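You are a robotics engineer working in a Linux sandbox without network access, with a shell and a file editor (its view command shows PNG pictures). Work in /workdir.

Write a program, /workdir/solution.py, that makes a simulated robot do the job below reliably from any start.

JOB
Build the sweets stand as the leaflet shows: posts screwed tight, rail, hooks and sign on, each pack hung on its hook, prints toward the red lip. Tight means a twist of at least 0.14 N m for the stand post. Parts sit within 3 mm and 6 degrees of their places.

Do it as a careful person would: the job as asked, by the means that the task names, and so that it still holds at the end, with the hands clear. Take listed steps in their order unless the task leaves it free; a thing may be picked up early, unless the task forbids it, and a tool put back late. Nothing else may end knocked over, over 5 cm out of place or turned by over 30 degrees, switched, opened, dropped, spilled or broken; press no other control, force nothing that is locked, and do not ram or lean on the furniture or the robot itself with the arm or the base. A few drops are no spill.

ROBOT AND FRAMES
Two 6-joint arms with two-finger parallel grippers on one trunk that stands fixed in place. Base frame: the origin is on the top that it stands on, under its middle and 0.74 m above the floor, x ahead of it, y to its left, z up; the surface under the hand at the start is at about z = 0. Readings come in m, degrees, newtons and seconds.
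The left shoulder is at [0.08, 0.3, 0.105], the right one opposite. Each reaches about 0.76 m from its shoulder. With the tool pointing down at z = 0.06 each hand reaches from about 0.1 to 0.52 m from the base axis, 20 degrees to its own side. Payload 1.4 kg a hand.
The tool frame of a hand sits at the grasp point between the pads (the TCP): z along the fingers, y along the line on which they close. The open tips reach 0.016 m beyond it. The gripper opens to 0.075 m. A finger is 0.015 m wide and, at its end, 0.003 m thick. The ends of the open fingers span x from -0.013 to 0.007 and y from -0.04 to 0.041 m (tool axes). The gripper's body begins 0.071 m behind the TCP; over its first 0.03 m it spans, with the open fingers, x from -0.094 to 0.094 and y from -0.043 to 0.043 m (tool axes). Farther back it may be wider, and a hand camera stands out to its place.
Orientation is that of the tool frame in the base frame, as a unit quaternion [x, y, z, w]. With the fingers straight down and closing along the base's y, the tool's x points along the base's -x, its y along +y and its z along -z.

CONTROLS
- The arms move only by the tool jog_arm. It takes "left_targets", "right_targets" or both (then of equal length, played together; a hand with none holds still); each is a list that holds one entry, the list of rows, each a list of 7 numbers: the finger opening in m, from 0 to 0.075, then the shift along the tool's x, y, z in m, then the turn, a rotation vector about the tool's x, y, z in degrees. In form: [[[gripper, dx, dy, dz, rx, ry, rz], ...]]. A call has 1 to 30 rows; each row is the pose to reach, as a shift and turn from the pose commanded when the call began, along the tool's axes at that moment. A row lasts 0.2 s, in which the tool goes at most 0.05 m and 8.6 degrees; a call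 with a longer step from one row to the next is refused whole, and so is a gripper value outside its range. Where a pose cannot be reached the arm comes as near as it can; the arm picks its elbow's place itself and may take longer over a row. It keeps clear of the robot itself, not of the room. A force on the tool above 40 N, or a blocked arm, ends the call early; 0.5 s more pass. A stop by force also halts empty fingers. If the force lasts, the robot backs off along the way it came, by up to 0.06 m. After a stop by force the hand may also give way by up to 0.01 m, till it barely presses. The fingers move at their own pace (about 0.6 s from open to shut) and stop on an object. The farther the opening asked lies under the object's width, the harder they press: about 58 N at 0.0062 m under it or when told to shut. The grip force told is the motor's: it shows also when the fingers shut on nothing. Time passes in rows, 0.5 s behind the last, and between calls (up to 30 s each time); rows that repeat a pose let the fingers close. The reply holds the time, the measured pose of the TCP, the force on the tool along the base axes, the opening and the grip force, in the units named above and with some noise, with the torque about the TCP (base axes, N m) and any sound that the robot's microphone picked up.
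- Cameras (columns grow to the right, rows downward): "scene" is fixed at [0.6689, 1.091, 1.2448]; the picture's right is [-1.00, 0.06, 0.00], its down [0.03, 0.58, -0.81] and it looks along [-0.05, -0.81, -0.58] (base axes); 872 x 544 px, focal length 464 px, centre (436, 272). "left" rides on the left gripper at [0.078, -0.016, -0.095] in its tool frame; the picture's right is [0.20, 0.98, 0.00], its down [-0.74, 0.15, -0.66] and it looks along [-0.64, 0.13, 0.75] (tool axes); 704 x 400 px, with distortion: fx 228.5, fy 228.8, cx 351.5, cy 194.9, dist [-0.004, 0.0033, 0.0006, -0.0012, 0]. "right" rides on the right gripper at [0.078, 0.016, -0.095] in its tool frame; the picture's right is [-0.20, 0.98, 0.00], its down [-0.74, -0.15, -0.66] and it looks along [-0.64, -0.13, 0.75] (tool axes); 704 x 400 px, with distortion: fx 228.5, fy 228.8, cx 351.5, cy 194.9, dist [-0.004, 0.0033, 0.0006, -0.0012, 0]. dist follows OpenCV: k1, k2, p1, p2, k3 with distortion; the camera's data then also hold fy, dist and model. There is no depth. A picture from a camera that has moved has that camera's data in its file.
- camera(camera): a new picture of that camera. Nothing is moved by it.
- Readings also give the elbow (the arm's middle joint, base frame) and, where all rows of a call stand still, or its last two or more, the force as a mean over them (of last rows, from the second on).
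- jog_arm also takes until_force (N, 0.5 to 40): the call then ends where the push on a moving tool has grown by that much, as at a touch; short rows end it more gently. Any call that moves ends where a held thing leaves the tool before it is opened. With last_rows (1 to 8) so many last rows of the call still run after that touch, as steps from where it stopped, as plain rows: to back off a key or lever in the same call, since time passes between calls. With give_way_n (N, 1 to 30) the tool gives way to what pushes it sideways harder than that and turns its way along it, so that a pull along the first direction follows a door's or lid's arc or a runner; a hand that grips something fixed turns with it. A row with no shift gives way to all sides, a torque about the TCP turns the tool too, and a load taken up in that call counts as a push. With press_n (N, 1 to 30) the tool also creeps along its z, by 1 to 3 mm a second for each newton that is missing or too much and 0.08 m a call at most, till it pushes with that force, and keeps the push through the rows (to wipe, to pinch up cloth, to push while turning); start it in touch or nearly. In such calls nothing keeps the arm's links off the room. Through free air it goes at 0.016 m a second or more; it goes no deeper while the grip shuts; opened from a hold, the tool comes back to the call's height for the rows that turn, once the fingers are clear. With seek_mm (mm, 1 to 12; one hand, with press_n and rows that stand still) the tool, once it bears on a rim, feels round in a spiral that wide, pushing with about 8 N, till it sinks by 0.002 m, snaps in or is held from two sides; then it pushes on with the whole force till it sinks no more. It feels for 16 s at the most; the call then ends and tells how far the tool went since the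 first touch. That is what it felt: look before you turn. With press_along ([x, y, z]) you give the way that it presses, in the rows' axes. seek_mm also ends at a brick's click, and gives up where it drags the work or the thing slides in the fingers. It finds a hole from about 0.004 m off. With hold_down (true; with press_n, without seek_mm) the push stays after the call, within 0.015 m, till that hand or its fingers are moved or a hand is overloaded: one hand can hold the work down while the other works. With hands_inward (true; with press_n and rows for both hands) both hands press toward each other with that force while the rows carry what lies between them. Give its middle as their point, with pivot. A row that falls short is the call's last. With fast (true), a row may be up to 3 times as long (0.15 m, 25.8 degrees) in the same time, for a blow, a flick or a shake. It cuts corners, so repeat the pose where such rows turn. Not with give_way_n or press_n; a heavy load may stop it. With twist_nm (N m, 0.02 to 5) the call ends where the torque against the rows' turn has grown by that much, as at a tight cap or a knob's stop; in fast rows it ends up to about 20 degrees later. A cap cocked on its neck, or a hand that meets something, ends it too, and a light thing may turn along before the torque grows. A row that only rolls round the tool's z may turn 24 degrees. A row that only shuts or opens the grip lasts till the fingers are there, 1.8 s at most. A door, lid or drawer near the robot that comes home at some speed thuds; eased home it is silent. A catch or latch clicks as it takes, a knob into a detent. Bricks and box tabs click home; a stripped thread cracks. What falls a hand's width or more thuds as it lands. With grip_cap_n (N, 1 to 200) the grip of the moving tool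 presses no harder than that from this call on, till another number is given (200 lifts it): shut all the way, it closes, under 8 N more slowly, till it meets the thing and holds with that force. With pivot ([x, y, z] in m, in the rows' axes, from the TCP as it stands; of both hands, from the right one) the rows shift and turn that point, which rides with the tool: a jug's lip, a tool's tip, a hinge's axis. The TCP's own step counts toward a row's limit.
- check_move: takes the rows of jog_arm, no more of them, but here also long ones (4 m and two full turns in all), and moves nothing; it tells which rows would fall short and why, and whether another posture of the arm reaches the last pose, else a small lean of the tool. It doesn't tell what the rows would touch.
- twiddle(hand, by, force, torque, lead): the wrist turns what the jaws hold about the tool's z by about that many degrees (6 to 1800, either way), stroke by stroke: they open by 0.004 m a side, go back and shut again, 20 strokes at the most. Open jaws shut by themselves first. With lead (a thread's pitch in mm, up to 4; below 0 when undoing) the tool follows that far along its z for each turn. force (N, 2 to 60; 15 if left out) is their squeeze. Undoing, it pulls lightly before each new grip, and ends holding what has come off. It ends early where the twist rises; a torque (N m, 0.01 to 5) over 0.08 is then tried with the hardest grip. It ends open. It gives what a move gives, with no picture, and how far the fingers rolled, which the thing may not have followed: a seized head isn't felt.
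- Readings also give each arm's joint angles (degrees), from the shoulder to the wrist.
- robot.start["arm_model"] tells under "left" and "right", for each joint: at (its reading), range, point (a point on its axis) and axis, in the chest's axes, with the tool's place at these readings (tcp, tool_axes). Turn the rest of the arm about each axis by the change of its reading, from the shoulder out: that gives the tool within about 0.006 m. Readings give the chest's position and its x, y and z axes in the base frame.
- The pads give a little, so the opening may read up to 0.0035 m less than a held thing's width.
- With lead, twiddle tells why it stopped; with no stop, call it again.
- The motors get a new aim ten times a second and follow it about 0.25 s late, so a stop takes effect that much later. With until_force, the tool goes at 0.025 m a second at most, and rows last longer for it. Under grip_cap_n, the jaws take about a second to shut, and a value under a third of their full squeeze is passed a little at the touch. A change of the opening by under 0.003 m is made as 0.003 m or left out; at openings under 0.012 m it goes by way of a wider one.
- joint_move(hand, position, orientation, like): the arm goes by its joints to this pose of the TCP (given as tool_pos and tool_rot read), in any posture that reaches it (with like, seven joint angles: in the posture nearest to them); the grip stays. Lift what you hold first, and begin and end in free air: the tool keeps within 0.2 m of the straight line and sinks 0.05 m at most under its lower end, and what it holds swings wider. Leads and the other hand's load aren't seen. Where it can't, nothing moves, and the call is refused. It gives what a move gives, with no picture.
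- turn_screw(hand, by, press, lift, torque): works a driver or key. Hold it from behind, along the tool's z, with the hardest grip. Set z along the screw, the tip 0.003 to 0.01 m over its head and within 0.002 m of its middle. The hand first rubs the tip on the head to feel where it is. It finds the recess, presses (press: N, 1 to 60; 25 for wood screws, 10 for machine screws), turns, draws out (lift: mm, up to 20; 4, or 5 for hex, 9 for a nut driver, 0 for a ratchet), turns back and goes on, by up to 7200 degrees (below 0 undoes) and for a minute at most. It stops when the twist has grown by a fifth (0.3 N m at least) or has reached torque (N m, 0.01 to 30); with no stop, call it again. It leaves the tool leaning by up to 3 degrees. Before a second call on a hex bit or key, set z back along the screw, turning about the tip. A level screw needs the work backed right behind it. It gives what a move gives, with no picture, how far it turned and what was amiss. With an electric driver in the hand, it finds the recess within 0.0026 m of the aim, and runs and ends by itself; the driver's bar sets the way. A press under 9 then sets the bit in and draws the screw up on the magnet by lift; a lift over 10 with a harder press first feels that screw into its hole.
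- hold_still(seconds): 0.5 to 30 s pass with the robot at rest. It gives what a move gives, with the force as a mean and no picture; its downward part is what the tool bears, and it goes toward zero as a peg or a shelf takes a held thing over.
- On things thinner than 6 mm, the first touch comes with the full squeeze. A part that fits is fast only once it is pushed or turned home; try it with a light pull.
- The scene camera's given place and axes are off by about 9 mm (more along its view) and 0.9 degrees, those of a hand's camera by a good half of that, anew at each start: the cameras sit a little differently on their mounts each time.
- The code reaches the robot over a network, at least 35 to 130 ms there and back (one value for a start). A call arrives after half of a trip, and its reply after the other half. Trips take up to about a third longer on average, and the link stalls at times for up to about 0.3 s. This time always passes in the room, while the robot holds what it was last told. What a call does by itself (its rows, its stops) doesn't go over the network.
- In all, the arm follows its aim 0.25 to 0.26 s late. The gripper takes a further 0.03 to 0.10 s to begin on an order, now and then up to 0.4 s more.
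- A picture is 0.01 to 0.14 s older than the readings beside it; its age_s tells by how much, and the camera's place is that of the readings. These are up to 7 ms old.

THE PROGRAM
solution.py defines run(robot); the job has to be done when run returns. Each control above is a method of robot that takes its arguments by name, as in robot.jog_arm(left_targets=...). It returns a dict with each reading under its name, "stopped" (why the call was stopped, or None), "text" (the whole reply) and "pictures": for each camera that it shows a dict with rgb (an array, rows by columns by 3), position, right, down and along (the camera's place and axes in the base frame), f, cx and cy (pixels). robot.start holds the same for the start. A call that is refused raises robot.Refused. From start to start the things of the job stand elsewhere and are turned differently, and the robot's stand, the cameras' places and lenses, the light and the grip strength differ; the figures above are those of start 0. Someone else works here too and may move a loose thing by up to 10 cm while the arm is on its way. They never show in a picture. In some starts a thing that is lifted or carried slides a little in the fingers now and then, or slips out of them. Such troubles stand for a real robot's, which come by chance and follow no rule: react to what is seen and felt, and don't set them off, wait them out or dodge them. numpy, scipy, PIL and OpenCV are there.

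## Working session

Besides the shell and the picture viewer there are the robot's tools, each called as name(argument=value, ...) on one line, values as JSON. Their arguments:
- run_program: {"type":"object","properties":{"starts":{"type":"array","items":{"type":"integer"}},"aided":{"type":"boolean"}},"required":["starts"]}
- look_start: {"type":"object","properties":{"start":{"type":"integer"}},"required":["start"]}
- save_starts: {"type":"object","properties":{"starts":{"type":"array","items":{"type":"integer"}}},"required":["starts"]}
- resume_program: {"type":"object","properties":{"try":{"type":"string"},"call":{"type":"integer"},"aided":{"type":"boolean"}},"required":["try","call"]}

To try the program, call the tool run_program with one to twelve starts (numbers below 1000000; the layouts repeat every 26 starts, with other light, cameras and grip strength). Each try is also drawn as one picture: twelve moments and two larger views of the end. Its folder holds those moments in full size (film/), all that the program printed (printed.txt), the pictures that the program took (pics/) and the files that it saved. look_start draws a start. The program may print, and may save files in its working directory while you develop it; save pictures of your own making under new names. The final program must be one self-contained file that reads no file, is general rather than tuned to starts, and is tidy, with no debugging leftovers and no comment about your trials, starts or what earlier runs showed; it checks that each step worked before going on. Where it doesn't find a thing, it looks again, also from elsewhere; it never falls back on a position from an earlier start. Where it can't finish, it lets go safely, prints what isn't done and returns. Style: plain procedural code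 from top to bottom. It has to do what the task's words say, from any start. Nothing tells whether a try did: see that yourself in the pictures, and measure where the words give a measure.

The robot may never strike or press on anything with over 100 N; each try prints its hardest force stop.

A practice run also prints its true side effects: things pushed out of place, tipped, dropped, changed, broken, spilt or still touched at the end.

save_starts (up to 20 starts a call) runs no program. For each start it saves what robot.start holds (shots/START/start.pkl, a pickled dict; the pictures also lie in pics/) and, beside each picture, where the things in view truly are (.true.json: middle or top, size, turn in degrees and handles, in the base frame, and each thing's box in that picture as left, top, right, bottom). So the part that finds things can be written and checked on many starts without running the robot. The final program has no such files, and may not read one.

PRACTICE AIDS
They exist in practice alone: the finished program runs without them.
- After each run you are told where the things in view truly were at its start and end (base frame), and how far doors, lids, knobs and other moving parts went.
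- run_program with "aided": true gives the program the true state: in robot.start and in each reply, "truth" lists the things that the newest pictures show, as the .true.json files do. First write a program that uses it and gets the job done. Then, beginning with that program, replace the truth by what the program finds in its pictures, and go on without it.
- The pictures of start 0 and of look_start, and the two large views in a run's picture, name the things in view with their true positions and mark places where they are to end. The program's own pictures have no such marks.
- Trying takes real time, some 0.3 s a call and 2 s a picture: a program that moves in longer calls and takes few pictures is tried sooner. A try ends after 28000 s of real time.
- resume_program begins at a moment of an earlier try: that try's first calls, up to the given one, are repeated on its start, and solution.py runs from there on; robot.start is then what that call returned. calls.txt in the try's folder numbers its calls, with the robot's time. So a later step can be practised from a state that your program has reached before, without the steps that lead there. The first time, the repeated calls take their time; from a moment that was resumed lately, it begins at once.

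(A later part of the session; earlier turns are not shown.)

```bash
cd /workdir; sed -n 1,480p solution.py
```

```text
"""Builds the sweets stand as its leaflet shows: posts, rail, hooks, sign, packs.

The hand cameras find the parts by their colours and outlines. The same pictures show what is off in the arms' readings
and how a part lies in the fingers. Each part is lined up by sight, put on, and looked at again before the next one.
A step that fails is tried anew, after a look around for whatever has slipped or been moved.
"""
from types import SimpleNamespace

import cv2
import numpy as np
from scipy.linalg import eigvalsh
from scipy.spatial import ConvexHull, KDTree
from scipy.spatial.transform import Rotation

MM = 0.001
DEG = np.pi / 180
HANDS = ("left", "right")


class Trouble(Exception):
    """A step did not work out."""


# ---------------------------------------------------------------- rigid motions

def frame(R=np.eye(3), t=(0, 0, 0)):
    T = np.eye(4)
    T[:3, :3], T[:3, 3] = R, t
    return T


def rotation(vector):
    return cv2.Rodrigues(np.asarray(vector, float))[0]


def shift(x=0, y=0, z=0):
    return frame(t=(x, y, z))


def turn(x=0, y=0, z=0):
    """A turn by these angles in degrees, about x first and about z last."""
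    return frame(Rotation.from_euler("xyz", (x, y, z), degrees=True).as_matrix())


def nudge(v):
    """The motion of a shift v[:3] and a rotation vector v[3:]."""
    return frame(rotation(v[3:]), v[:3])


def as_nudge(T):
    return np.r_[T[:3, 3], Rotation.from_matrix(T[:3, :3]).as_rotvec()]


def inverse(T):
    return frame(T[:3, :3].T, -T[:3, :3].T @ T[:3, 3])


def apply(T, points):
    return points @ T[:3, :3].T + T[:3, 3]


def adjoint(T):
    """Turns a small motion in the frame T into the same motion in T's parent frame."""
    R, (x, y, z) = T[:3, :3], T[:3, 3]
    A = np.zeros((6, 6))
    A[:3, :3] = A[3:, 3:] = R
    A[:3, 3:] = np.array([[0, -z, y], [z, 0, -x], [-y, x, 0]]) @ R
    return A


def between(A, B, share):
    v = as_nudge(inverse(A) @ B)
    return A @ nudge(v * share)


def apart(A, B):
    """Distance (m) and angle (rad) between two poses."""
    v = as_nudge(inverse(A) @ B)
    return np.linalg.norm(v[:3]), np.linalg.norm(v[3:])


def unit(v):
    return v / (np.linalg.norm(v, axis=-1, keepdims=True) + 1e-12)


def spread(mm, degrees):
    """Standard deviations of a pose; each argument is one number or one for each axis."""
    return np.r_[np.broadcast_to(mm, 3) * MM, np.broadcast_to(degrees, 3) * DEG]


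# ---------------------------------------------------------------- shapes
# Parts are made of convex solids, given in mm. A part's x points to its front, its z up.

def solid(colour, corners):
    """A convex solid: its planes, points on its skin, and points on its edges with the normals that meet there."""
    corners = np.array(corners, float) * MM
    hull = ConvexHull(corners)
    edges = []
    for face, others in enumerate(hull.neighbors):
        for k, other in enumerate(others):
            one, two = hull.equations[[face, other], :3]
            if face < other and one @ two < 0.9999:
                edges += edge_points(*corners[np.delete(hull.simplices[face], k)], one, two)
    skin = np.concatenate([face_points(*corners[face]) for face in hull.simplices])
    skin = skin[np.unique(skin // (4 * MM), axis=0, return_index=True)[1]]
    return SimpleNamespace(colour=colour, corners=corners, edges=np.array(edges), facing=np.zeros(3),
                           planes=np.unique(hull.equations.round(7), axis=0), skin=np.r_[corners, skin])


def face_points(a, b, c):
    u, v = np.meshgrid(*(np.linspace(0, 1, int(np.linalg.norm(end - a) / (3 * MM)) + 2) for end in (b, c)))
    within = u + v <= 1
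    return a + np.outer(u[within], b - a) + np.outer(v[within], c - a)


def edge_points(a, b, one, two):
    count = int(np.linalg.norm(b - a) / (3 * MM)) + 1
    return [(a + (b - a) * (i + 0.5) / count, b - a, one, two) for i in range(count)]


def box(colour, xs, ys, zs):
    return solid(colour, [(x, y, z) for x in xs for y in ys for z in zs])


def circle(centre, radius, normal=(0, 0, 1), sides=20):
    normal = unit(np.array(normal, float))
    u = np.cross((0, 1, 0), normal)
    angles = (np.arange(sides) + 0.5) * 2 * np.pi / sides
    radius = radius * 2 / (1 + np.cos(np.pi / sides)) if sides > 4 else radius * np.sqrt(2)
    return centre + radius * (np.outer(np.cos(angles), u) + np.outer(np.sin(angles), np.cross(normal, u)))


def cylinder(colour, a, b, radius, end_radius=None):
    axis = np.subtract(b, a)
    return solid(colour, np.r_[circle(a, radius, axis), circle(b, end_radius or radius, axis)])


def rim(colour, corners, normal):
    """The border of a face of that colour, which lies to the right on the way from corner to corner."""
    corners, normal = np.array(corners, float) * MM, np.array(normal, float)
    edges = [point for a, b in zip(corners, np.roll(corners, -1, 0))
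             for point in edge_points(a, b, normal, unit(np.cross(normal, b - a)))]
    return SimpleNamespace(colour=colour, edges=np.array(edges))


def hole(colour, centre, radius, normal=(0, 0, 1), sides=20):
    return rim(colour, circle(centre, radius, normal, sides), normal)


def top_face(xs, ys, z):
    return rim("white", [(xs[0], ys[0], z), (xs[0], ys[1], z), (xs[1], ys[1], z), (xs[1], ys[0], z)], (0, 0, 1))


def shape(solids, rims=()):
    """White solids show no clear edges where they lie in the shade, so only their rims count."""
    drawn = [one for one in solids if one.colour != "white"]
    pieces = drawn + list(rims)
    counts = [len(piece.edges) for piece in pieces]
    return SimpleNamespace(solids=solids, colour=solids[0].colour, middle=solids[0].corners.mean(0),
                           edges=np.concatenate([piece.edges for piece in pieces]),
                           corners=np.concatenate([one.corners for one in solids]),
                           edge_colour=np.repeat([piece.colour for piece in pieces], counts),
                           is_rim=np.repeat(np.arange(len(pieces)) >= len(drawn), counts))


def pack_shape(colour):
    label = box("white", (-10.1, -9), (-21, 21), (3.7, 62))
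    label.facing = np.array([-1, 0, 0])
    return shape([box(colour, (-10, 10), (-25, 25), (0, 66)), box(colour, (-1, 1), (-25, 25), (66, 95)), label],
                 [rim("white", [(-10.1, -21, 3.7), (-10.1, 21, 3.7), (-10.1, 21, 62), (-10.1, -21, 62)], (-1, 0, 0))]
                 + [hole(colour, (side, 0, 83), 4.5, (side, 0, 0)) for side in (-1, 1)])


BOARD_TOP = 8 * MM
STUD_X, STUD_Y, PLATE, STUD_TOP = -27, 165, 10, 22
POST_BODY, POST_TOP, RAIL_HEIGHT, PEG = 96, 128, 16, 15
HOOK_Y = (117, 39, -39, -117)
PACKS = ("purple", "yellow", "green", "red")
LABEL = np.array([(10, y, z) for y in np.linspace(-17, 17, 6) for z in np.linspace(9, 57, 7)]) * MM
ROD = np.array([(9, 0, 7.5), (61.3, 0, 16.1)])
SHAPES = {
    "foot": shape([box("white", (-49.7, 44.6), (-184.6, 184.6), (0, 9.2)),
                   box("red", (44.6, 48.8), (-184.6, 184.6), (0, 21.6))]
                  + [cylinder("metal", (STUD_X, y, 9.2), (STUD_X, y, 20.7), 3.9) for y in (-STUD_Y, STUD_Y)],
                  [top_face((-49.7, 44.6), (-184.6, 184.6), 9.2)]),
    "rail": shape([box("white", (-15, 15), (-180, 180), (0, 15.6))],
                  [top_face((-15, 15), (-180, 180), 15.6)]
                  + [hole("white", (0, y, 15.6), 5.7) for y in (-STUD_Y, STUD_Y)]
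                  + [hole("white", (0, y, 15.6), 4.5, sides=4) for y in HOOK_Y]),
    "sign": shape([box("red", (-13.3, -10.1), (-178, 178), (0, 58))]
                  + [cylinder("red", (0, y, 0), (0, y, 22), 12.3) for y in (-STUD_Y, STUD_Y)],
                  [hole("red", (0, y, 22), 5.4) for y in (-STUD_Y, STUD_Y)]),
    "post": shape([cylinder("black", (0, 0, 0), (0, 0, POST_BODY), 13),
                   cylinder("metal", (0, 0, POST_BODY), (0, 0, 124), 5),
                   cylinder("metal", (0, 0, 124), (0, 0, POST_TOP), 5, 3)]),
    "hook": shape([box("blue", (-8.65, 8.65), (-8.55, 8.55), (0, 17.3)), cylinder("metal", *ROD, 1.5),
                   box("blue", (-3.8, 3.8), (-3.8, 3.8), (-PEG, 0))]),
    **{colour + " pack": pack_shape(colour) for colour in PACKS}}
KIND = {"foot": "foot", "rail": "rail", "sign": "sign",
        **{colour + " pack": colour + " pack" for colour in PACKS},
        **{f"post {i + 1}": "post" for i in range(2)}, **{f"hook {i + 1}": "hook" for i in range(4)}}

# How a part may rest on the board, and by how much that may vary: as it is laid out, and after a fall.
LAID_OUT = {kind: (shift(z=BOARD_TOP), spread((30, 30, 0.1), (0.05, 0.05, 10))) for kind in SHAPES}
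LAID_OUT["hook"] = shift(z=BOARD_TOP + 18 * MM), spread((30, 30, 0.4), (1, 1, 10))
ASKEW = spread((30, 30, 5), (5, 5, 10))
TOPPLED = {"foot": [], "rail": [turn(y=90)], "sign": [turn(y=-90), turn(y=122)], "post": [turn(y=90)],
           "hook": [turn(x=90), turn(x=-90), turn(y=-90), turn(x=180)],
           **{colour + " pack": [turn(y=90), turn(y=-90), turn(x=90), turn(x=-90)] for colour in PACKS}}


def grounded(kind, way):
    """The pose of a part that is turned that way, with its lowest point at zero and its middle over the origin."""
    x, y, _ = apply(way, SHAPES[kind].middle)
    return shift(-x, -y, -apply(way, SHAPES[kind].corners)[:, 2].min()) @ way


RESTS = {kind: [grounded(kind, way) for way in [np.eye(4)] + TOPPLED[kind]] for kind in SHAPES}
PROPPED = {colour + " pack": [grounded(colour + " pack", turn(y=lean)) for lean in (-60, -30, 30, 60)]
           for colour in PACKS}
HOOK_SEAT = box("wood", (-25, 70), (-30, 30), (-18, 0))

# The hand in its tool frame. A finger's y counts outward from its pad.
TIP, PINCH = shift(1.25 * MM, 0, 16 * MM), shift(z=8 * MM)
FINGER = [solid("black", [(8.5, 0, 17), (-6, 0, 17), (7, 3.5, 15), (-6, 3, 16), (8.5, 0, -12), (7.5, 7.6, -12),
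                          (-22, 0, -3), (-28, 0, -12), (-26, 7.6, -12)]),
          solid("black", [(8.5, 0, -12), (7.5, 7.6, -12), (-28, 0, -12), (-26, 7.6, -12), (-44, 0, -35),
                          (8.5, 23, -48), (-44, 23, -48)] + [(x, y, -64) for x in (8.5, -50) for y in (0, 26)]),
          solid("black", [(-44, 0, -35), (-44, 23, -45), (-96, 0, -52), (-96, 26, -52)]
                + [(x, y, -64) for x in (-96, -44) for y in (0, 26)])]
FINGER_EDGES = np.array([[(6.2, 3, 13.4), (6.7, 7.1, -11.5)], [(6.7, 7.1, -11.5), (7.2, 21.9, -48)],
                         [(7.9, 0, 16.1), (-5.2, 0, 16.4)], [(-5.2, 0, 16.4), (-21.4, 0, -3)],
                         [(-21.4, 0, -3), (-43.3, 0, -35)]]) * MM
PALM = [box("black", (-96, 5), (-52, 52), (-85, -60)), box("black", (-80, -5), (-35, 35), (-275, -85))]
CAMERA_BODY = box("black", (-5, 94), (-43, 43), (-135, -78))


def inside(one, points):
    """How far the points lie inside a solid; below zero outside."""
    return -(points @ one.planes[:, :3].T + one.planes[:, 3]).max(1)


def crossed(one, eye, points):
    """Whether the lines of sight from the eye to the points pass through a solid."""
    start = one.planes[:, :3] @ eye + one.planes[:, 3] + 0.25 * MM
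    slope = (points - eye) @ one.planes[:, :3].T
    share = -start / np.where(slope == 0, 1e-12, slope)
    return np.where(slope < 0, share, 0).max(1) < np.where(slope >= 0, share, 1).min(1).clip(max=1)


# ---------------------------------------------------------------- belief
# One Kalman filter holds the pose of every part and all that is off in the arms and cameras.
# Each unknown has six numbers. A pose is kept relative to its parent: the room, a hand or a part.

ARM_UNKNOWNS = [hand + what for hand in HANDS for what in (" base", " zero", " slack", "", " camera")]
SLOT = {name: slice(6 * i, 6 * i + 6) for i, name in enumerate(ARM_UNKNOWNS + list(KIND))}
SLACK = np.full(6, 0.07 * DEG)
DRIFT = spread(0.5, 0.1)
cov = np.zeros((6 * len(SLOT),) * 2)
value, parent, arms = {}, {}, {}


def assume(name, guess, sigma, on=None):
    """Starts an unknown afresh."""
    value[name], parent[name] = guess, on
    cov[SLOT[name], :] = cov[:, SLOT[name]] = 0
    loosen(name, sigma)


def turned_spread(sigma, axes):
    """The covariance of a spread that is given along other axes."""
    A = adjoint(axes)
    return A @ np.diag(np.square(sigma)) @ A.T


def loosen(name, sigma, axes=np.eye(4)):
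    cov[SLOT[name], SLOT[name]] += turned_spread(sigma, axes)


def fade(name, keep, sigma):
    """Lets an error that changes as the arm moves fall back to its usual spread."""
    keep = np.broadcast_to(keep, 6)
    old = value[name]
    value[name] = old * keep if old.ndim == 1 else nudge(as_nudge(old) * keep)
    cov[SLOT[name], :] *= keep[:, None]
    cov[:, SLOT[name]] *= keep
    loosen(name, sigma * np.sqrt(1 - keep ** 2))


def correct(step):
    for name, old in value.items():
        value[name] = old + step[SLOT[name]] if old.ndim == 1 else old @ nudge(step[SLOT[name]])


def chain(hand, q):
    """The tool's pose at these joint angles, and what each joint does to it in the tool's axes."""
    arm = arms[hand]
    T, screws = arm.chest, np.zeros((6, 6))
    for j, (axis, point) in enumerate(zip(arm.axes, arm.points)):
        screws[:, j] = adjoint(T) @ arm.screws[j]
        R = rotation(axis * (q[j] - arm.at[j]))
        T = T @ frame(R, point - R @ point)
    T = T @ arm.tool
    return T, adjoint(inverse(T)) @ screws


def true_chain(hand, q):
    """Like chain, but where the hand truly is when its joints read q."""
    T, screws = chain(hand, q + value[hand + " zero"] + value[hand + " slack"])
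    return value[hand + " base"] @ T @ value[hand], screws


def linearise(name):
    """The pose in the room, and how it changes (in its own axes) with each unknown."""
    J = np.zeros((6, len(cov)))
    if name is None:
        return np.eye(4), J
    if name in HANDS:
        T, screws = true_chain(name, arms[name].q)
        J[:, SLOT[name + " base"]] = adjoint(inverse(T) @ value[name + " base"])
        J[:, SLOT[name + " zero"]] = J[:, SLOT[name + " slack"]] = screws
    else:
        T, J = linearise(parent[name])
        T, J = T @ value[name], adjoint(inverse(value[name])) @ J
    J[:, SLOT[name]] += np.eye(6)
    return T, J


def pose(name):
    return linearise(name)[0]


def relative(name, to):
    """The pose of one frame seen from another, and its change with each unknown."""
    (A, JA), (B, JB) = linearise(to), linearise(name)
    T = inverse(A) @ B
    return T, JB - adjoint(inverse(T)) @ JA


def hand_over(name, to):
    """From now on the part rides with another parent."""
    value[name], J = relative(name, to)
    parent[name] = to
    cov[SLOT[name], :] = J @ cov
    cov[:, SLOT[name]] = cov @ J.T


def turn_round(name):
    """The part faces the other way than was thought."""
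    half = turn(z=180)
    value[name] = value[name] @ half
    cov[SLOT[name], :] = adjoint(half) @ cov[SLOT[name], :]
    cov[:, SLOT[name]] = cov[:, SLOT[name]] @ adjoint(half).T


def insist(name, to, target, noise):
    """Takes in the knowledge that one frame lies at target, seen from another."""
    total = np.zeros(len(cov))
    for _ in range(3):
        T, J = relative(name, to)
        gain = cov @ J.T @ np.linalg.inv(J @ cov @ J.T + noise)
        step = gain @ (as_nudge(inverse(T) @ target) + J @ total) - total
        correct(step)
        total += step
    cov[:] = cov - gain @ J @ cov
    cov[:] = (cov + cov.T) / 2


# ---------------------------------------------------------------- arms

JOINTS, SHOULDER, ELBOW = [0, 1, 3, 4, 5, 6], 1, 2
FRICTION = np.array([0.2, 0.62, 0.35, 0.2, 0.2, 0.25]) * DEG
OPEN = 0.075


def read_pose(reply, hand):
    return frame(Rotation.from_quat(reply[hand + "_tool_rot"]).as_matrix(), reply[hand + "_tool_pos"])


def set_up_arms(start):
    for hand in HANDS:
        model = start["arm_model"][hand]
        axes, points = unit(np.array(model["axis"])[JOINTS]), np.array(model["point"])[JOINTS]
        limits = np.array(model["range"])[JOINTS] * DEG
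        arms[hand] = SimpleNamespace(
            chest=frame(np.array(start["chest axes"]).T, start["chest position"]),
            tool=frame(Rotation.from_matrix(np.array(model["tool_axes"]).T).as_matrix(), model["tcp"]),
            axes=axes, points=points, screws=np.c_[np.cross(points, axes), axes],
            at=np.array(model["at"])[JOINTS] * DEG, low=limits[:, 0], high=limits[:, 1],
            q=np.array(model["at"])[JOINTS] * DEG, aim=read_pose(start, hand), aim_known=False,
            bias=np.zeros(6), grip=OPEN, holds=None, grasp=None, white=np.full(3, 195.0))
        picture = start["pictures"][hand]
        view = Rotation.from_matrix(np.c_[picture["right"], picture["down"], picture["along"]]).as_matrix()
        mount = inverse(read_pose(start, hand)) @ frame(view, picture["position"])
        assume(hand + " base", np.eye(4), spread(6, 0.7))
        assume(hand + " zero", np.zeros(6), np.full(6, 2.5 * DEG))
        assume(hand + " slack", np.zeros(6), SLACK)
        assume(hand, np.eye(4), DRIFT)
        assume(hand + " camera", mount, spread((3, 3, 6), 0.4), on=hand)
    take_readings(start)


def usable_range(hand):
    """The joints' true stops. Besides, the elbow is neither stretched nor folded, and the upper arm not far back."""
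    arm, zero = arms[hand], value[hand + " zero"]
    low, high = arm.low + np.maximum(-zero - 2 * DEG, 0), arm.high - np.maximum(zero - 2 * DEG, 0)
    low[ELBOW], high[ELBOW], low[SHOULDER] = 27 * DEG, 143 * DEG, -48 * DEG
    return low, high


def as_read(hand, T, q):
    """The joint readings near q that go with a pose as it is read."""
    return solve(hand, T, q, chain, margin=-np.inf)[0]


def solve(hand, goal, q, model=true_chain, margin=1.2 * DEG, care=0.15):
    """Joint readings near q that bring the tool to the goal, and by how much they miss it (a radian counts as care)."""
    weight, (low, high) = np.repeat([1, care], 3), usable_range(hand)
    low, high = low + margin, high - margin
    for _ in range(40):
        T, screws = model(hand, q)
        error, J = as_nudge(inverse(T) @ goal) * weight, screws * weight[:, None]
        pull = J.T @ error
        J[:, ((q <= low) & (pull < 0)) | ((q >= high) & (pull > 0))] = 0
        step = np.linalg.solve(J.T @ J + 1e-5 * np.eye(6), J.T @ error)
        q = np.clip(q + step * min(1, 0.4 / (np.abs(step).max() + 1e-12)), low, high)
        if np.abs(step).max() < 1e-4:
            break
    return q, np.linalg.norm(error)


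def take_readings(reply):
    for hand, arm in arms.items():
        q = as_read(hand, read_pose(reply, hand), np.array(reply[hand + "_joint angles"])[JOINTS] * DEG)
        moved = np.maximum(np.abs(q - arm.q) - 0.1 * DEG, 0)
        fade(hand + " slack", np.exp(-moved / DEG), SLACK)
        fade(hand, np.exp(-np.linalg.norm(moved) / (60 * DEG)), DRIFT)
        arm.q, arm.width = q, reply[hand + "_width"]
    return reply


def lose_aim(hand):
    """After a call that moves by itself, the command lies somewhere within the joints' friction."""
    arm = arms[hand]
    lead = as_read(hand, arm.aim, arm.q) - arm.q - arm.bias
    arm.aim = chain(hand, arm.q + arm.bias + 0.5 * np.clip(lead, -FRICTION, FRICTION))[0]
    arm.aim_known = False


def regain_aim(robot, hand):
    """In free air, a move by joints to where the hand is makes its command known again."""
    arm = arms[hand]
    if arm.aim_known:
        return
    here = chain(hand, arm.q)[0]
    like = np.insert(arm.q / DEG, 2, 0).tolist()
    try:
        take_readings(robot.joint_move(hand=hand, position=here[:3, 3].tolist(), like=like,
                                       orientation=Rotation.from_matrix(here[:3, :3]).as_quat().tolist()))
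        arm.aim, arm.aim_known, arm.bias = here, True, np.zeros(6)
    except robot.Refused:
        pass


def fell_short(reply):
    return bool(reply["stopped"]) or "out of reach" in reply["text"]


def send(robot, hand, aims, **options):
    """Commands the tool through these poses, one a row."""
    arm = arms[hand]
    for first in range(0, len(aims), 30):
        batch = aims[first:first + 30]
        steps = [as_nudge(inverse(arm.aim) @ aim) for aim in batch]
        rows = [[float(arm.grip), *step[:3].tolist(), *(step[3:] / DEG).tolist()] for step in steps]
        reply = take_readings(robot.jog_arm(**{hand + "_targets": [rows]}, **options))
        arm.aim = batch[-1]
        if "commanded pose is now the measured one" in reply["text"]:
            arm.aim, arm.aim_known = chain(hand, arm.q)[0], False
        elif fell_short(reply) or "press_n" in options:
```

```bash
cd /workdir; sed -n 480,960p solution.py
```

```text
        elif fell_short(reply) or "press_n" in options:
            lose_aim(hand)
        if reply["stopped"]:
            break
    return reply


def telling_part(hand, step):
    """A step of the joints without the part of it that hardly moves the tool."""
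    J = chain(hand, arms[hand].q)[1] * np.repeat([1, 0.1], 3)[:, None]
    return np.linalg.solve(J.T @ J + 0.04 ** 2 * np.eye(6), J.T @ J @ step)


def drive(robot, hand, path, pace=0.03, free=True, first=(), **options):
    """Moves through joint readings. Each joint's command leads by what its friction holds back."""
    arm = arms[hand]
    aims, last, start, held, way = [arm.aim, *first], arm.q, arm.q, arm.q, np.zeros(6)
    for goal in path:
        distance, angle = apart(chain(hand, last)[0], chain(hand, goal)[0])
        count = int(max(distance / pace, angle / (7 * DEG), np.abs(goal - last).max() / (7 * DEG))) + 1
        for q in np.linspace(last, goal, count + 1)[1:]:
            moving = np.abs(q - held) > 0.04 * DEG
            way, held = np.where(moving, np.sign(q - held), way), np.where(moving, q, held)
            command = np.clip(q + arm.bias + way * FRICTION, arm.low, arm.high)
            aim, before = chain(hand, command)[0], aims[-1]
            distance, angle = apart(before, aim)
            parts = int(max(distance / 0.048, angle / (8.4 * DEG))) + 1
            aims += [between(before, aim, (i + 1) / parts) for i in range(parts)]
        last = goal
    reply = send(robot, hand, aims[1:] + aims[-1:], **options)
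    if free and not fell_short(reply):
        short = (command - arm.q - arm.bias - way * FRICTION) * np.abs(way)
        short = telling_part(hand, np.where((np.abs(arm.q - start) > 0.04 * DEG) | (short * way > 0), short, 0))
        gain = np.interp(np.abs(short), (0.4 * DEG, 1.5 * DEG), (0.3, 0.8))
        arm.bias = np.clip(arm.bias + gain * short, -3 * DEG, 3 * DEG)
    return reply


# ---------------------------------------------------------------- pictures

EDGE_ERROR = spread(0.15, 0.03)
SIZE_ERROR = 0.4 * MM
GAMMA = 1.7
GLINT_TRUST = 0.2
SURPRISE = 40
STRAY = 0.1
bench = SimpleNamespace(border=ConvexHull([(x, y) for x in (0.18, 0.45) for y in (-0.39, 0.39)]).equations, seats=[])
facing = {}


def ramp(x, zero, one):
    return np.clip((x - zero) / (one - zero), 0, 1)


def colour_maps(rgb):
    """For each colour, how well each pixel fits it, from 0 to 1. The picture is scaled so that white is 1."""
    hue, tint, light = cv2.split(cv2.cvtColor(rgb.astype(np.float32), cv2.COLOR_RGB2HSV))
    dark = ramp(light, 0.43, 0.3) * ramp(tint * light, 0.14, 0.1)

    def coloured(middle, width, least):
        near = ramp(np.abs((hue - middle + 180) % 360 - 180), width + 4, width - 4)
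        return np.maximum(near * ramp(tint, least - 0.08, least + 0.08), 0.45 * dark)

    return {"white": ramp(tint, 0.27, 0.17) * ramp(light, 0.36, 0.5), "black": dark,
            "any": np.ones_like(hue), "metal": 0.2 + 0.8 * ramp(tint * light, 0.2, 0.11),
            "red": coloured(358, 17, 0.42), "yellow": coloured(46, 15, 0.54),
            "green": coloured(130, 48, 0.25), "blue": coloured(220, 20, 0.28), "purple": coloured(275, 30, 0.3)}


def make_view(hand, picture, fallen=False):
    rgb = cv2.GaussianBlur(picture["rgb"].astype(np.float32) ** GAMMA, (0, 0), 0.6) ** (1 / GAMMA)
    return SimpleNamespace(hand=hand, camera=hand + " camera", rgb=rgb, size=rgb.shape[1::-1], fallen=fallen,
                           maps=colour_maps(rgb / arms[hand].white),
                           focal=np.array([picture["f"], picture.get("fy", picture["f"])]),
                           centre=np.array([picture["cx"], picture["cy"]]), dist=picture.get("dist", np.zeros(5)))


def project(view, points):
    """Pixels of points in the camera's frame."""
    x, y = (points[:, :2] / np.maximum(points[:, 2:], 0.005)).T
    k1, k2, p1, p2, k3 = view.dist
    r2 = np.minimum(x * x + y * y, 5)
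    radial = 1 + r2 * (k1 + r2 * (k2 + r2 * k3))
    return np.c_[x * radial + 2 * p1 * x * y + p2 * (r2 + 2 * x * x),
                 y * radial + p1 * (r2 + 2 * y * y) + 2 * p2 * x * y] * view.focal + view.centre


def pixel_slopes(view, X, points, normals):
    """How far the points move along these picture directions as their frame X is nudged."""
    seen = apply(X, points)
    flat = normals * view.focal / seen[:, 2:]
    along = np.c_[flat, -(flat * seen[:, :2]).sum(1) / seen[:, 2]] @ X[:3, :3]
    return np.c_[along, np.cross(points, along)]


def hand_solids(T, width, with_camera=True):
    """The solids of a hand at the pose T, each with its pose."""
    fingers = [(one, T @ frame(np.diag([1, side, 1]), (0, side * width / 2, 0))) for side in (-1, 1) for one in FINGER]
    return fingers + [(one, T) for one in PALM + [CAMERA_BODY] * with_camera]


def seat_of(name):
    """The piece of the wooden block in which a hook waits."""
    waiting = KIND[name] == "hook" and parent[name] is None and value[name][2, 2] > 0.97
    return [HOOK_SEAT] if waiting else []


def screens(view, but):
    """All solids that may hide a part, with their poses seen from the camera."""
    back = inverse(pose(view.camera))
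    found = [pair for hand in HANDS for pair in hand_solids(back @ pose(hand), arms[hand].width, hand != view.hand)]
    for name in KIND:
        if name in value:
            X = back @ pose(name)
            found += [(one, X) for one in SHAPES[KIND[name]].solids * (name not in but) + seat_of(name)]
    return found


def unhidden(solids, points):
    """Which points (camera's frame) no solid hides."""
    free = np.ones(len(points), bool)
    for one, X in solids:
        back = inverse(X)
        free[free] = ~crossed(one, back[:3, 3], apply(back, points[free]))
    return free


def outline(view, model, X, others, spacing=3):
    """The edge points of a part at X that show in the picture, with their outward directions there."""
    points, tangents, one, two = model.edges.transpose(1, 0, 2)
    eye = unit(inverse(X)[:3, 3] - points)
    a, b = (eye * one).sum(1), (eye * two).sum(1)
    border = np.where(model.is_rim, a > 0.2, (a > 0) != (b > 0))
    crease = ~model.is_rim & (np.minimum(a, b) > 0.15) & ((one * two).sum(1) < 0.5)
    seen = apply(X, points)
    pixels = project(view, seen)
    keep = np.flatnonzero((border | crease) & (seen[:, 2] > 0.03)
                          & (pixels > 4).all(1) & (pixels < np.subtract(view.size, 5)).all(1))
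    keep = keep[np.unique(pixels[keep] // spacing @ (1, 1000), return_index=True)[1]]
    keep = keep[unhidden([(one, X) for one in model.solids] + others, seen[keep])]
    along = unit(project(view, apply(X, points[keep] + 0.1 * MM * unit(tangents[keep]))) - pixels[keep])
    normals = np.c_[-along[:, 1], along[:, 0]]
    outward = np.where(model.is_rim[:, None], two, one + two)[keep]
    outward = project(view, apply(X, points[keep] + 0.1 * MM * outward)) - pixels[keep]
    normals *= np.sign((normals * outward).sum(1, keepdims=True) + 1e-9)
    within = 1.03 * (seen[keep] - np.c_[2.5 * normals / view.focal, np.zeros(len(keep))] * seen[keep, 2:])
    clear = np.ones(len(keep), bool)
    for printed in model.solids:
        if inverse(X)[:3, 3] @ printed.facing > printed.corners[0] @ printed.facing:
            clear &= unhidden([(printed, X)], within) | (model.edge_colour[keep] == printed.colour)
    keep = keep[clear]
    marks = np.c_[tangents, one, two][keep].round(3)
    _, edge, counts = np.unique(marks, axis=0, return_inverse=True, return_counts=True)
    return SimpleNamespace(points=points[keep], pixels=pixels[keep], normals=normals[clear],
                           weights=1 / (1 + counts[edge.ravel()] / 10),
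                           border=border[keep], colours=model.edge_colour[keep])


def profiles(image, pixels, normals, steps):
    """The image along the normal of each point, averaged over three pixels along its edge."""
    total = 0
    for side in (-1, 0, 1):
        at = (pixels + side * normals[:, ::-1] * (1, -1))[:, None] + steps[:, None] * normals[:, None]
        total = total + cv2.remap(image, at.astype(np.float32), None, cv2.INTER_CUBIC, borderMode=cv2.BORDER_REPLICATE)
    return total / 3


def edge_scores(view, line, reach):
    """Along each point's normal: the steps in pixels, and how good an edge in the part's colour lies there."""
    steps = np.arange(-2 * int(reach + 4), 2 * int(reach + 4) + 1) / 2
    rgb = profiles(view.rgb, line.pixels, line.normals, steps).clip(0)
    contrast, slope = (np.linalg.norm(np.roll(tones, -1, 1) - np.roll(tones, 1, 1), axis=2)
                       for tones in (rgb, rgb ** GAMMA))
    fit = np.ones_like(slope)
    for colour in set(line.colours):
        chosen = line.colours == colour
        fit[chosen] = profiles(view.maps[colour], line.pixels[chosen], line.normals[chosen], steps).clip(0, 1)
    within = np.maximum(np.roll(fit, 3, 1), np.roll(fit, 6, 1))
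    beyond = np.minimum(np.roll(fit, -3, 1), np.roll(fit, -6, 1))
    colours = np.where(line.border[:, None], within * (1 - 0.5 * beyond), 0.7 * np.maximum(within, beyond))
    before, after = np.roll(slope, 1, 1), np.roll(slope, -1, 1)
    peaks = (slope >= before) & (slope > after) & (contrast > 2.5) & (np.abs(steps) <= reach)
    finer = (0.25 * (before - after) / np.minimum(before - 2 * slope + after, -1e-6)).clip(-0.5, 0.5)
    return steps + finer, peaks * colours * contrast / (contrast + 8)


def best_nudge(view, line, J, doubt, reach):
    """Tries many small motions of an outline at once, ever closer round the best, for the one with most edges."""
    scores = edge_scores(view, line, reach)[1] * line.weights[:, None]
    columns, rows = np.arange(scores.shape[1]), np.arange(len(scores))[:, None]
    prior, random = np.linalg.inv(doubt), np.random.default_rng(0)
    mean, cloud = np.zeros(6), np.linalg.inv(prior / 2 + J.T @ J / len(J) / (0.35 * reach) ** 2)
    for _ in range(9):
        blur = max(0.8, 0.4 * np.sqrt(((J @ cloud) * J).sum(1).mean()))
        blurred = scores.copy()
        for by in range(1, int(5 * blur)):
            wider = np.maximum(scores[:, (columns - by).clip(0)], scores[:, (columns + by).clip(max=columns[-1])])
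            blurred = np.maximum(blurred, wider * np.exp(-0.5 * (by / 2 / blur) ** 2))
        tries = mean + random.standard_normal((800, 6)) @ np.linalg.cholesky(cloud).T
        at = np.rint(2 * J @ tries.T + columns[-1] / 2).astype(int).clip(0, columns[-1])
        total = blurred[rows, at].sum(0) - 0.1 * ((tries @ prior) * tries).sum(1)
        best = tries[np.argsort(-total)[:30]]
        mean, cloud = best.mean(0), np.cov(best.T) + 0.1 * cloud
        if blur == 0.8:
            break
    return mean


def fit_edges(view, trace, expected, doubt, limit=24):
    """Fits a pose (camera's frame) to the picture's edges. trace(X) gives the outline at the pose X."""
    X, prior = expected, np.linalg.inv(doubt)
    for stage in range(4):
        line = trace(X)
        if line.border.sum() < 10:
            return None
        J = pixel_slopes(view, X, line.points, line.normals)
        if stage < 2:
            reach = min(limit, 2 + 4 * np.sqrt(((J @ doubt) * J).sum(1).max()))
            X, limit = X @ nudge(best_nudge(view, line, J, doubt, reach)), max(4, reach / 3)
            continue
        steps, scores = edge_scores(view, line, 2.5)
        best = np.arange(len(steps)), (scores * np.exp(-0.5 * (steps / 1.2) ** 2)).argmax(1)
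        targets, quality = line.pixels + steps[best][:, None] * line.normals, scores[best]
        trust = np.where(line.colours == "metal", GLINT_TRUST, 1)
        for _ in range(3):
            miss = ((targets - project(view, apply(X, line.points))) * line.normals).sum(1)
            J = pixel_slopes(view, X, line.points, line.normals)
            weight = line.weights * trust * quality / (1 + (miss / 0.6) ** 2) / 0.6 ** 2
            H, pull = J.T @ (J * weight[:, None]), J.T @ (weight * miss)
            last, X = X, X @ nudge(np.linalg.solve(H + prior, pull + prior @ as_nudge(inverse(X) @ expected)))
    noise = np.linalg.inv(H + np.diag(spread(200, 60) ** -2))
    measured, noise = last @ nudge(noise @ pull), noise + np.diag(EDGE_ERROR ** 2)
    farther = (line.points.mean(0) - inverse(X)[:3, 3]) * SIZE_ERROR / np.linalg.norm(line.points.std(0))
    noise[:3, :3] += np.outer(farther, farther)
    good = (quality > 0.1) & (np.abs(miss) < 1.3)
    return SimpleNamespace(pose=X, measured=measured, noise=noise, line=line, good=good, size=line.border.sum(),
                           support=support(J[line.border], good[line.border]), share=good[line.border].mean())


def support(J, good):
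    """The share of an outline that the picture bears out, along the direction in which it is least."""
    ways = unit(J[:, :3])
    return eigvalsh(ways[good].T @ ways[good] + 4 * good.mean() * np.eye(3), ways.T @ ways + 4 * np.eye(3))[0]


def surprise(view, name, fit):
    """How far a fit lies from what was believed, in squared standard deviations."""
    expected, J = relative(name, view.camera)
    off = as_nudge(inverse(expected) @ fit.measured)
    return off @ np.linalg.solve(J @ cov @ J.T + fit.noise, off)


def fit_part(view, name):
    expected, J = relative(name, view.camera)
    model, others = SHAPES[KIND[name]], screens(view, [name])
    return fit_edges(view, lambda X: outline(view, model, X, others), expected, J @ cov @ J.T)


def calibrate_mount(view):
    """The open fingers show how the camera sits on its hand."""
    shares = np.linspace(0.1, 0.9, 9)[:, None, None]
    ends = np.concatenate([(FINGER_EDGES + (0, arms[view.hand].width / 2, 0)) * (1, side, 1) for side in (-1, 1)])
    points = (ends[:, 0] + shares * (ends[:, 1] - ends[:, 0])).reshape(-1, 3)
    tangents = np.tile(ends[:, 1] - ends[:, 0], (len(shares), 1))

    def trace(X):
        pixels = project(view, apply(X, points))
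        along = unit(project(view, apply(X, points + 0.01 * tangents)) - pixels)
        return SimpleNamespace(points=points, pixels=pixels, normals=along[:, ::-1] * (1, -1),
                               weights=np.full(len(points), 0.5), border=np.ones(len(points), bool),
                               colours=np.full(len(points), "any"))

    expected, J = relative(view.hand, view.camera)
    fit = fit_edges(view, trace, expected, J @ cov @ J.T, limit=40)
    if fit.support > 0.7:
        insist(view.hand, view.camera, fit.measured, fit.noise)


def paint(view, solids, canvas, corner=(0, 0), ink=1):
    for one, X in solids:
        seen = apply(X, one.corners)
        if seen[:, 2].min() > 0.005:
            hull = cv2.convexHull(((project(view, seen) - corner) * 16).astype(np.int32))
            cv2.fillConvexPoly(canvas, hull, ink, shift=4)
    return canvas


def overlap(view, model, X, blob, open_to_view):
    """How well the part's silhouette at X, in its colours, covers a blob of the picture: 0 to 1."""
    seen = apply(X, model.corners)
    pixels = project(view, seen)
    (x0, y0), (x1, y1) = (bound.clip(0, view.size).astype(int) for bound in (pixels.min(0), pixels.max(0) + 1))
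    if x1 <= x0 or y1 <= y0 or seen[:, 2].min() < 0.01:
        return 0
    window, eye = np.s_[y0:y1, x0:x1], inverse(X)[:3, 3]
    match = np.full((y1 - y0, x1 - x0), np.nan, np.float32)
    for one in model.solids:
        if np.median(np.ptp(one.corners, axis=0)) > 12 * MM and (eye - one.corners[0]) @ one.facing >= 0:
            drawn = paint(view, [(one, X)], np.zeros(match.shape, np.uint8), (x0, y0)) > 0
            np.copyto(match, view.maps[one.colour][window], where=drawn)
    drawn = (match >= 0) & open_to_view[window]
    return match[drawn].sum() / (drawn.sum() + blob.area - (blob.mask[window] & drawn).sum())


def climb(score, X, step):
    """Shifts and turns a pose on the level as long as its score grows."""
    best = score(X)
    for scale in (1, 0.5, 0.25, 0.125):
        for _ in range(8):
            around = shift(*X[:3, 3])
            moves = [around @ nudge(np.eye(6)[axis] * size * scale * side) @ inverse(around) @ X
                     for axis, size in ((0, step), (1, step), (5, 12 * DEG)) for side in (-1, 1)]
            scores = [score(move) for move in moves]
            if max(scores) <= best:
                break
            best, X = max(scores), moves[np.argmax(scores)]
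    return best, X


def beyond_border(points):
    """How far points (x, y) lie outside the stretch of the bench on which the parts are laid out."""
    return (points @ bench.border[:, :2].T + bench.border[:, 2]).max(-1)


def may_lie(name, X):
    """Whether a part can have got to the pose X. The stand is at most shoved a little once it bears something."""
    if name == "foot" and "foot" in parent.values():
        return np.less(apart(value[name], X), (1.3 * STRAY, 45 * DEG)).all()
    return beyond_border(apply(X, SHAPES[KIND[name]].middle)[:2]) < STRAY


def guesses(view, name):
    """Poses in the room at which the part would look like some blob of the picture, the best first."""
    model, camera = SHAPES[KIND[name]], pose(view.camera)
    back, blank = inverse(camera), np.zeros(view.size[::-1], np.uint8)
    covered = cv2.dilate(paint(view, screens(view, view.missed), blank), np.ones((5, 5))) > 0
    mask = ((view.maps[model.colour] > 0.5) & ~covered).astype(np.uint8)
    mask = cv2.morphologyEx(mask, cv2.MORPH_OPEN, np.ones((2, 2)))
    _, labels, stats, centres = cv2.connectedComponentsWithStats(mask)
    length = np.ptp(model.solids[0].corners, axis=0).max()
    middles = [one.corners.mean(0) for one in model.solids[:2] if one.colour == model.colour]
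    middles += [np.mean(middles, axis=0)] * (len(middles) > 1)
    falls = RESTS[KIND[name]] + PROPPED.get(KIND[name], []) if view.fallen else []
    rests = [LAID_OUT[KIND[name]]] + [(shift(z=BOARD_TOP) @ rest, ASKEW) for rest in falls]
    found = []
    for label in np.flatnonzero(stats[1:, 4] > 40) + 1:
        ray = camera[:3, :3] @ np.r_[(centres[label] - view.centre) / view.focal, 1]
        blob = SimpleNamespace(mask=labels == label, area=stats[label, 4])

        def score(X, blob=blob):
            return overlap(view, model, back @ X, blob, ~covered)

        for rest, sigma in rests:
            seeds = []
            for middle in apply(rest, np.array(middles)):
                depth = (middle[2] - camera[2, 3]) / min(ray[2], -1e-6)
                x, y, _ = camera[:3, 3] + depth * ray
                extent = stats[label, 2:4].max() * depth / view.focal[0]
                if beyond_border(np.array([x, y])) < STRAY and 0.3 < extent / length < 3.5:
                    seeds.append([shift(x, y) @ turn(z=yaw) @ shift(*-middle[:2]) @ rest for yaw in range(0, 360, 15)])
            quarters = np.reshape(np.swapaxes(seeds, 0, 1), (4, -1, 4, 4)) if seeds else []
            seeds = [seed for seed in (max(quarter, key=score) for quarter in quarters) if score(seed) > 0.15]
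            if seeds:
                best = max((climb(score, seed, min(length / 3, 0.016)) for seed in seeds), key=lambda peak: peak[0])
                found.append((*best, score, sigma))
    return sorted((guess for guess in found if guess[0] > 0.5), key=lambda guess: -guess[0])[:3 + 3 * view.fallen]


def set_down(name, X, sigma):
    """Starts a part afresh at X, with a spread that is given along the room's axes."""
    assume(name, X, np.zeros(6))
    loosen(name, sigma, frame(X[:3, :3].T))


def middle_of(name):
    return apply(pose(name), SHAPES[KIND[name]].middle)


def in_sight(view, name, points):
    """Which points of a part (camera's frame) lie in the picture with nothing else before them."""
    pixels = project(view, points)
    framed = (points[:, 2] > 0.03) & (pixels > 0).all(1) & (pixels < np.subtract(view.size, 1)).all(1)
    return framed & unhidden(screens(view, [name]), points)


def hidden(view, name):
    edges = apply(relative(name, view.camera)[0], SHAPES[KIND[name]].edges[:, 0])
    return in_sight(view, name, edges).mean() < 0.2


def wholly_seen(view, name, fit):
    body = apply(fit.pose, SHAPES[KIND[name]].solids[0].skin)
    return fit.size >= 40 and in_sight(view, name, body).mean() > 0.85


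def ways_round(name, X):
    """The poses in which a part looks much as it does at X. A post that still stands keeps its turn."""
    if KIND[name] == "post" and name in value and min(X[2, 2], value[name][2, 2]) > 0.99:
        return [frame(value[name][:3, :3], X[:3, 3])]
    around = shift(*apply(X, SHAPES[KIND[name]].middle))
    return [around @ turn(z=yaw) @ inverse(around) @ X for yaw in range(0, 360, 90 if KIND[name] == "hook" else 180)]


def search(view, name, rival=None):
    """Looks all over the picture for a loose part. Where it beats its rival fit, it is taken to be from now on."""
    saved, best, camera = (dict(value), dict(parent), cov.copy()), None, pose(view.camera)
    starts = [(X, likeness, sigma) for _, guess, likeness, sigma in guesses(view, name)
              for X in ways_round(name, guess) if may_lie(name, X)]
    for X, likeness, sigma in starts:
        set_down(name, X, sigma)
        fit = fit_part(view, name)
        if fit and fit.size >= 25:
            fit.merit = fit.support + fit.share + likeness(camera @ fit.pose) - 0.1 * (sigma is ASKEW)
            if best is None or fit.merit > best[0].merit:
                best = fit, X, sigma, likeness
    value.clear()
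    value.update(saved[0])
    parent.update(saved[1])
    cov[:] = saved[2]
    if best is None or best[0].support < 0.72 or best[0].merit < 2.3:
        return None
    fit, X, sigma, likeness = best
    if view.fallen and not wholly_seen(view, name, fit):
        return None
    if rival and fit.merit < rival.support + rival.share + likeness(camera @ rival.pose) + 0.15:
        return None
    if name not in value or surprise(view, name, fit) > SURPRISE:
        set_down(name, X, sigma)
        facing[name] = 0
    return fit


def read_label(view, name, X):
    """A pack's front is printed in its colour, its back is white. Each sight of a face votes on which way it faces."""
    eye = unit(inverse(X)[:3, 3] - LABEL.mean(0) * (0, 1, 1))
    face = apply(X, LABEL * (np.sign(eye[0]), 1, 1))
    x, y = np.rint(project(view, face[in_sight(view, name, face)])).astype(int).T
    if abs(eye[0]) > 0.3 and len(x) >= 12:
        printed = (view.maps[SHAPES[name].colour][y, x] > 0.5).mean() > 0.08
        facing[name] += np.sign(eye[0]) * (1 if printed else -view.maps["white"][y, x].mean())
    if facing[name] < 0:
        facing[name] *= -1
        turn_round(name)


def take_in(view, name, fit):
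    insist(name, view.camera, fit.measured, fit.noise)
    view.fits[name] = fit
    if name.endswith("pack") and parent[name] is None:
        read_label(view, name, fit.pose)
    if name == "foot":
        on_white = (fit.line.pixels - 4 * fit.line.normals)[fit.good & (fit.line.colours == "white")]
        if len(on_white) > 100:
            x, y = on_white.astype(int).T
            arms[view.hand].white = np.median(view.rgb[y, x], axis=0)


def let_slide(name, mm, degrees, down=0):
    """A held part may slide between the pads, mostly downward, and turn about the line on which they close."""
    loosen(name, spread((mm, mm / 10, mm), (degrees / 10, degrees, degrees / 10)), inverse(value[name]) @ PINCH)
    across = inverse(value[name])[:3, 1]
    fall = pose(name)[2, :3] - across * (across @ pose(name)[2, :3])
    cov[SLOT[name], SLOT[name]][:3, :3] += np.outer(fall, fall) * (down * MM) ** 2


def agrees(view, name, fit):
    least = 1.3 - fit.share if fit and name == arms[view.hand].holds else 0.55
    return fit is not None and fit.support > least and surprise(view, name, fit) < SURPRISE


def fit_held(view, name):
    """Fits a held part where it was and where it may have slid to, and keeps the account that suits the picture."""
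    steady, before = fit_part(view, name), cov.copy()
    unmoved = agrees(view, name, steady) and surprise(view, name, steady) < 12
    let_slide(name, 1.2, 7, down=5)
    slid = fit_part(view, name)
    if agrees(view, name, slid) and not (unmoved and steady.support + steady.share > slid.support + slid.share - 0.1):
        return slid
    cov[:] = before
    return steady
```

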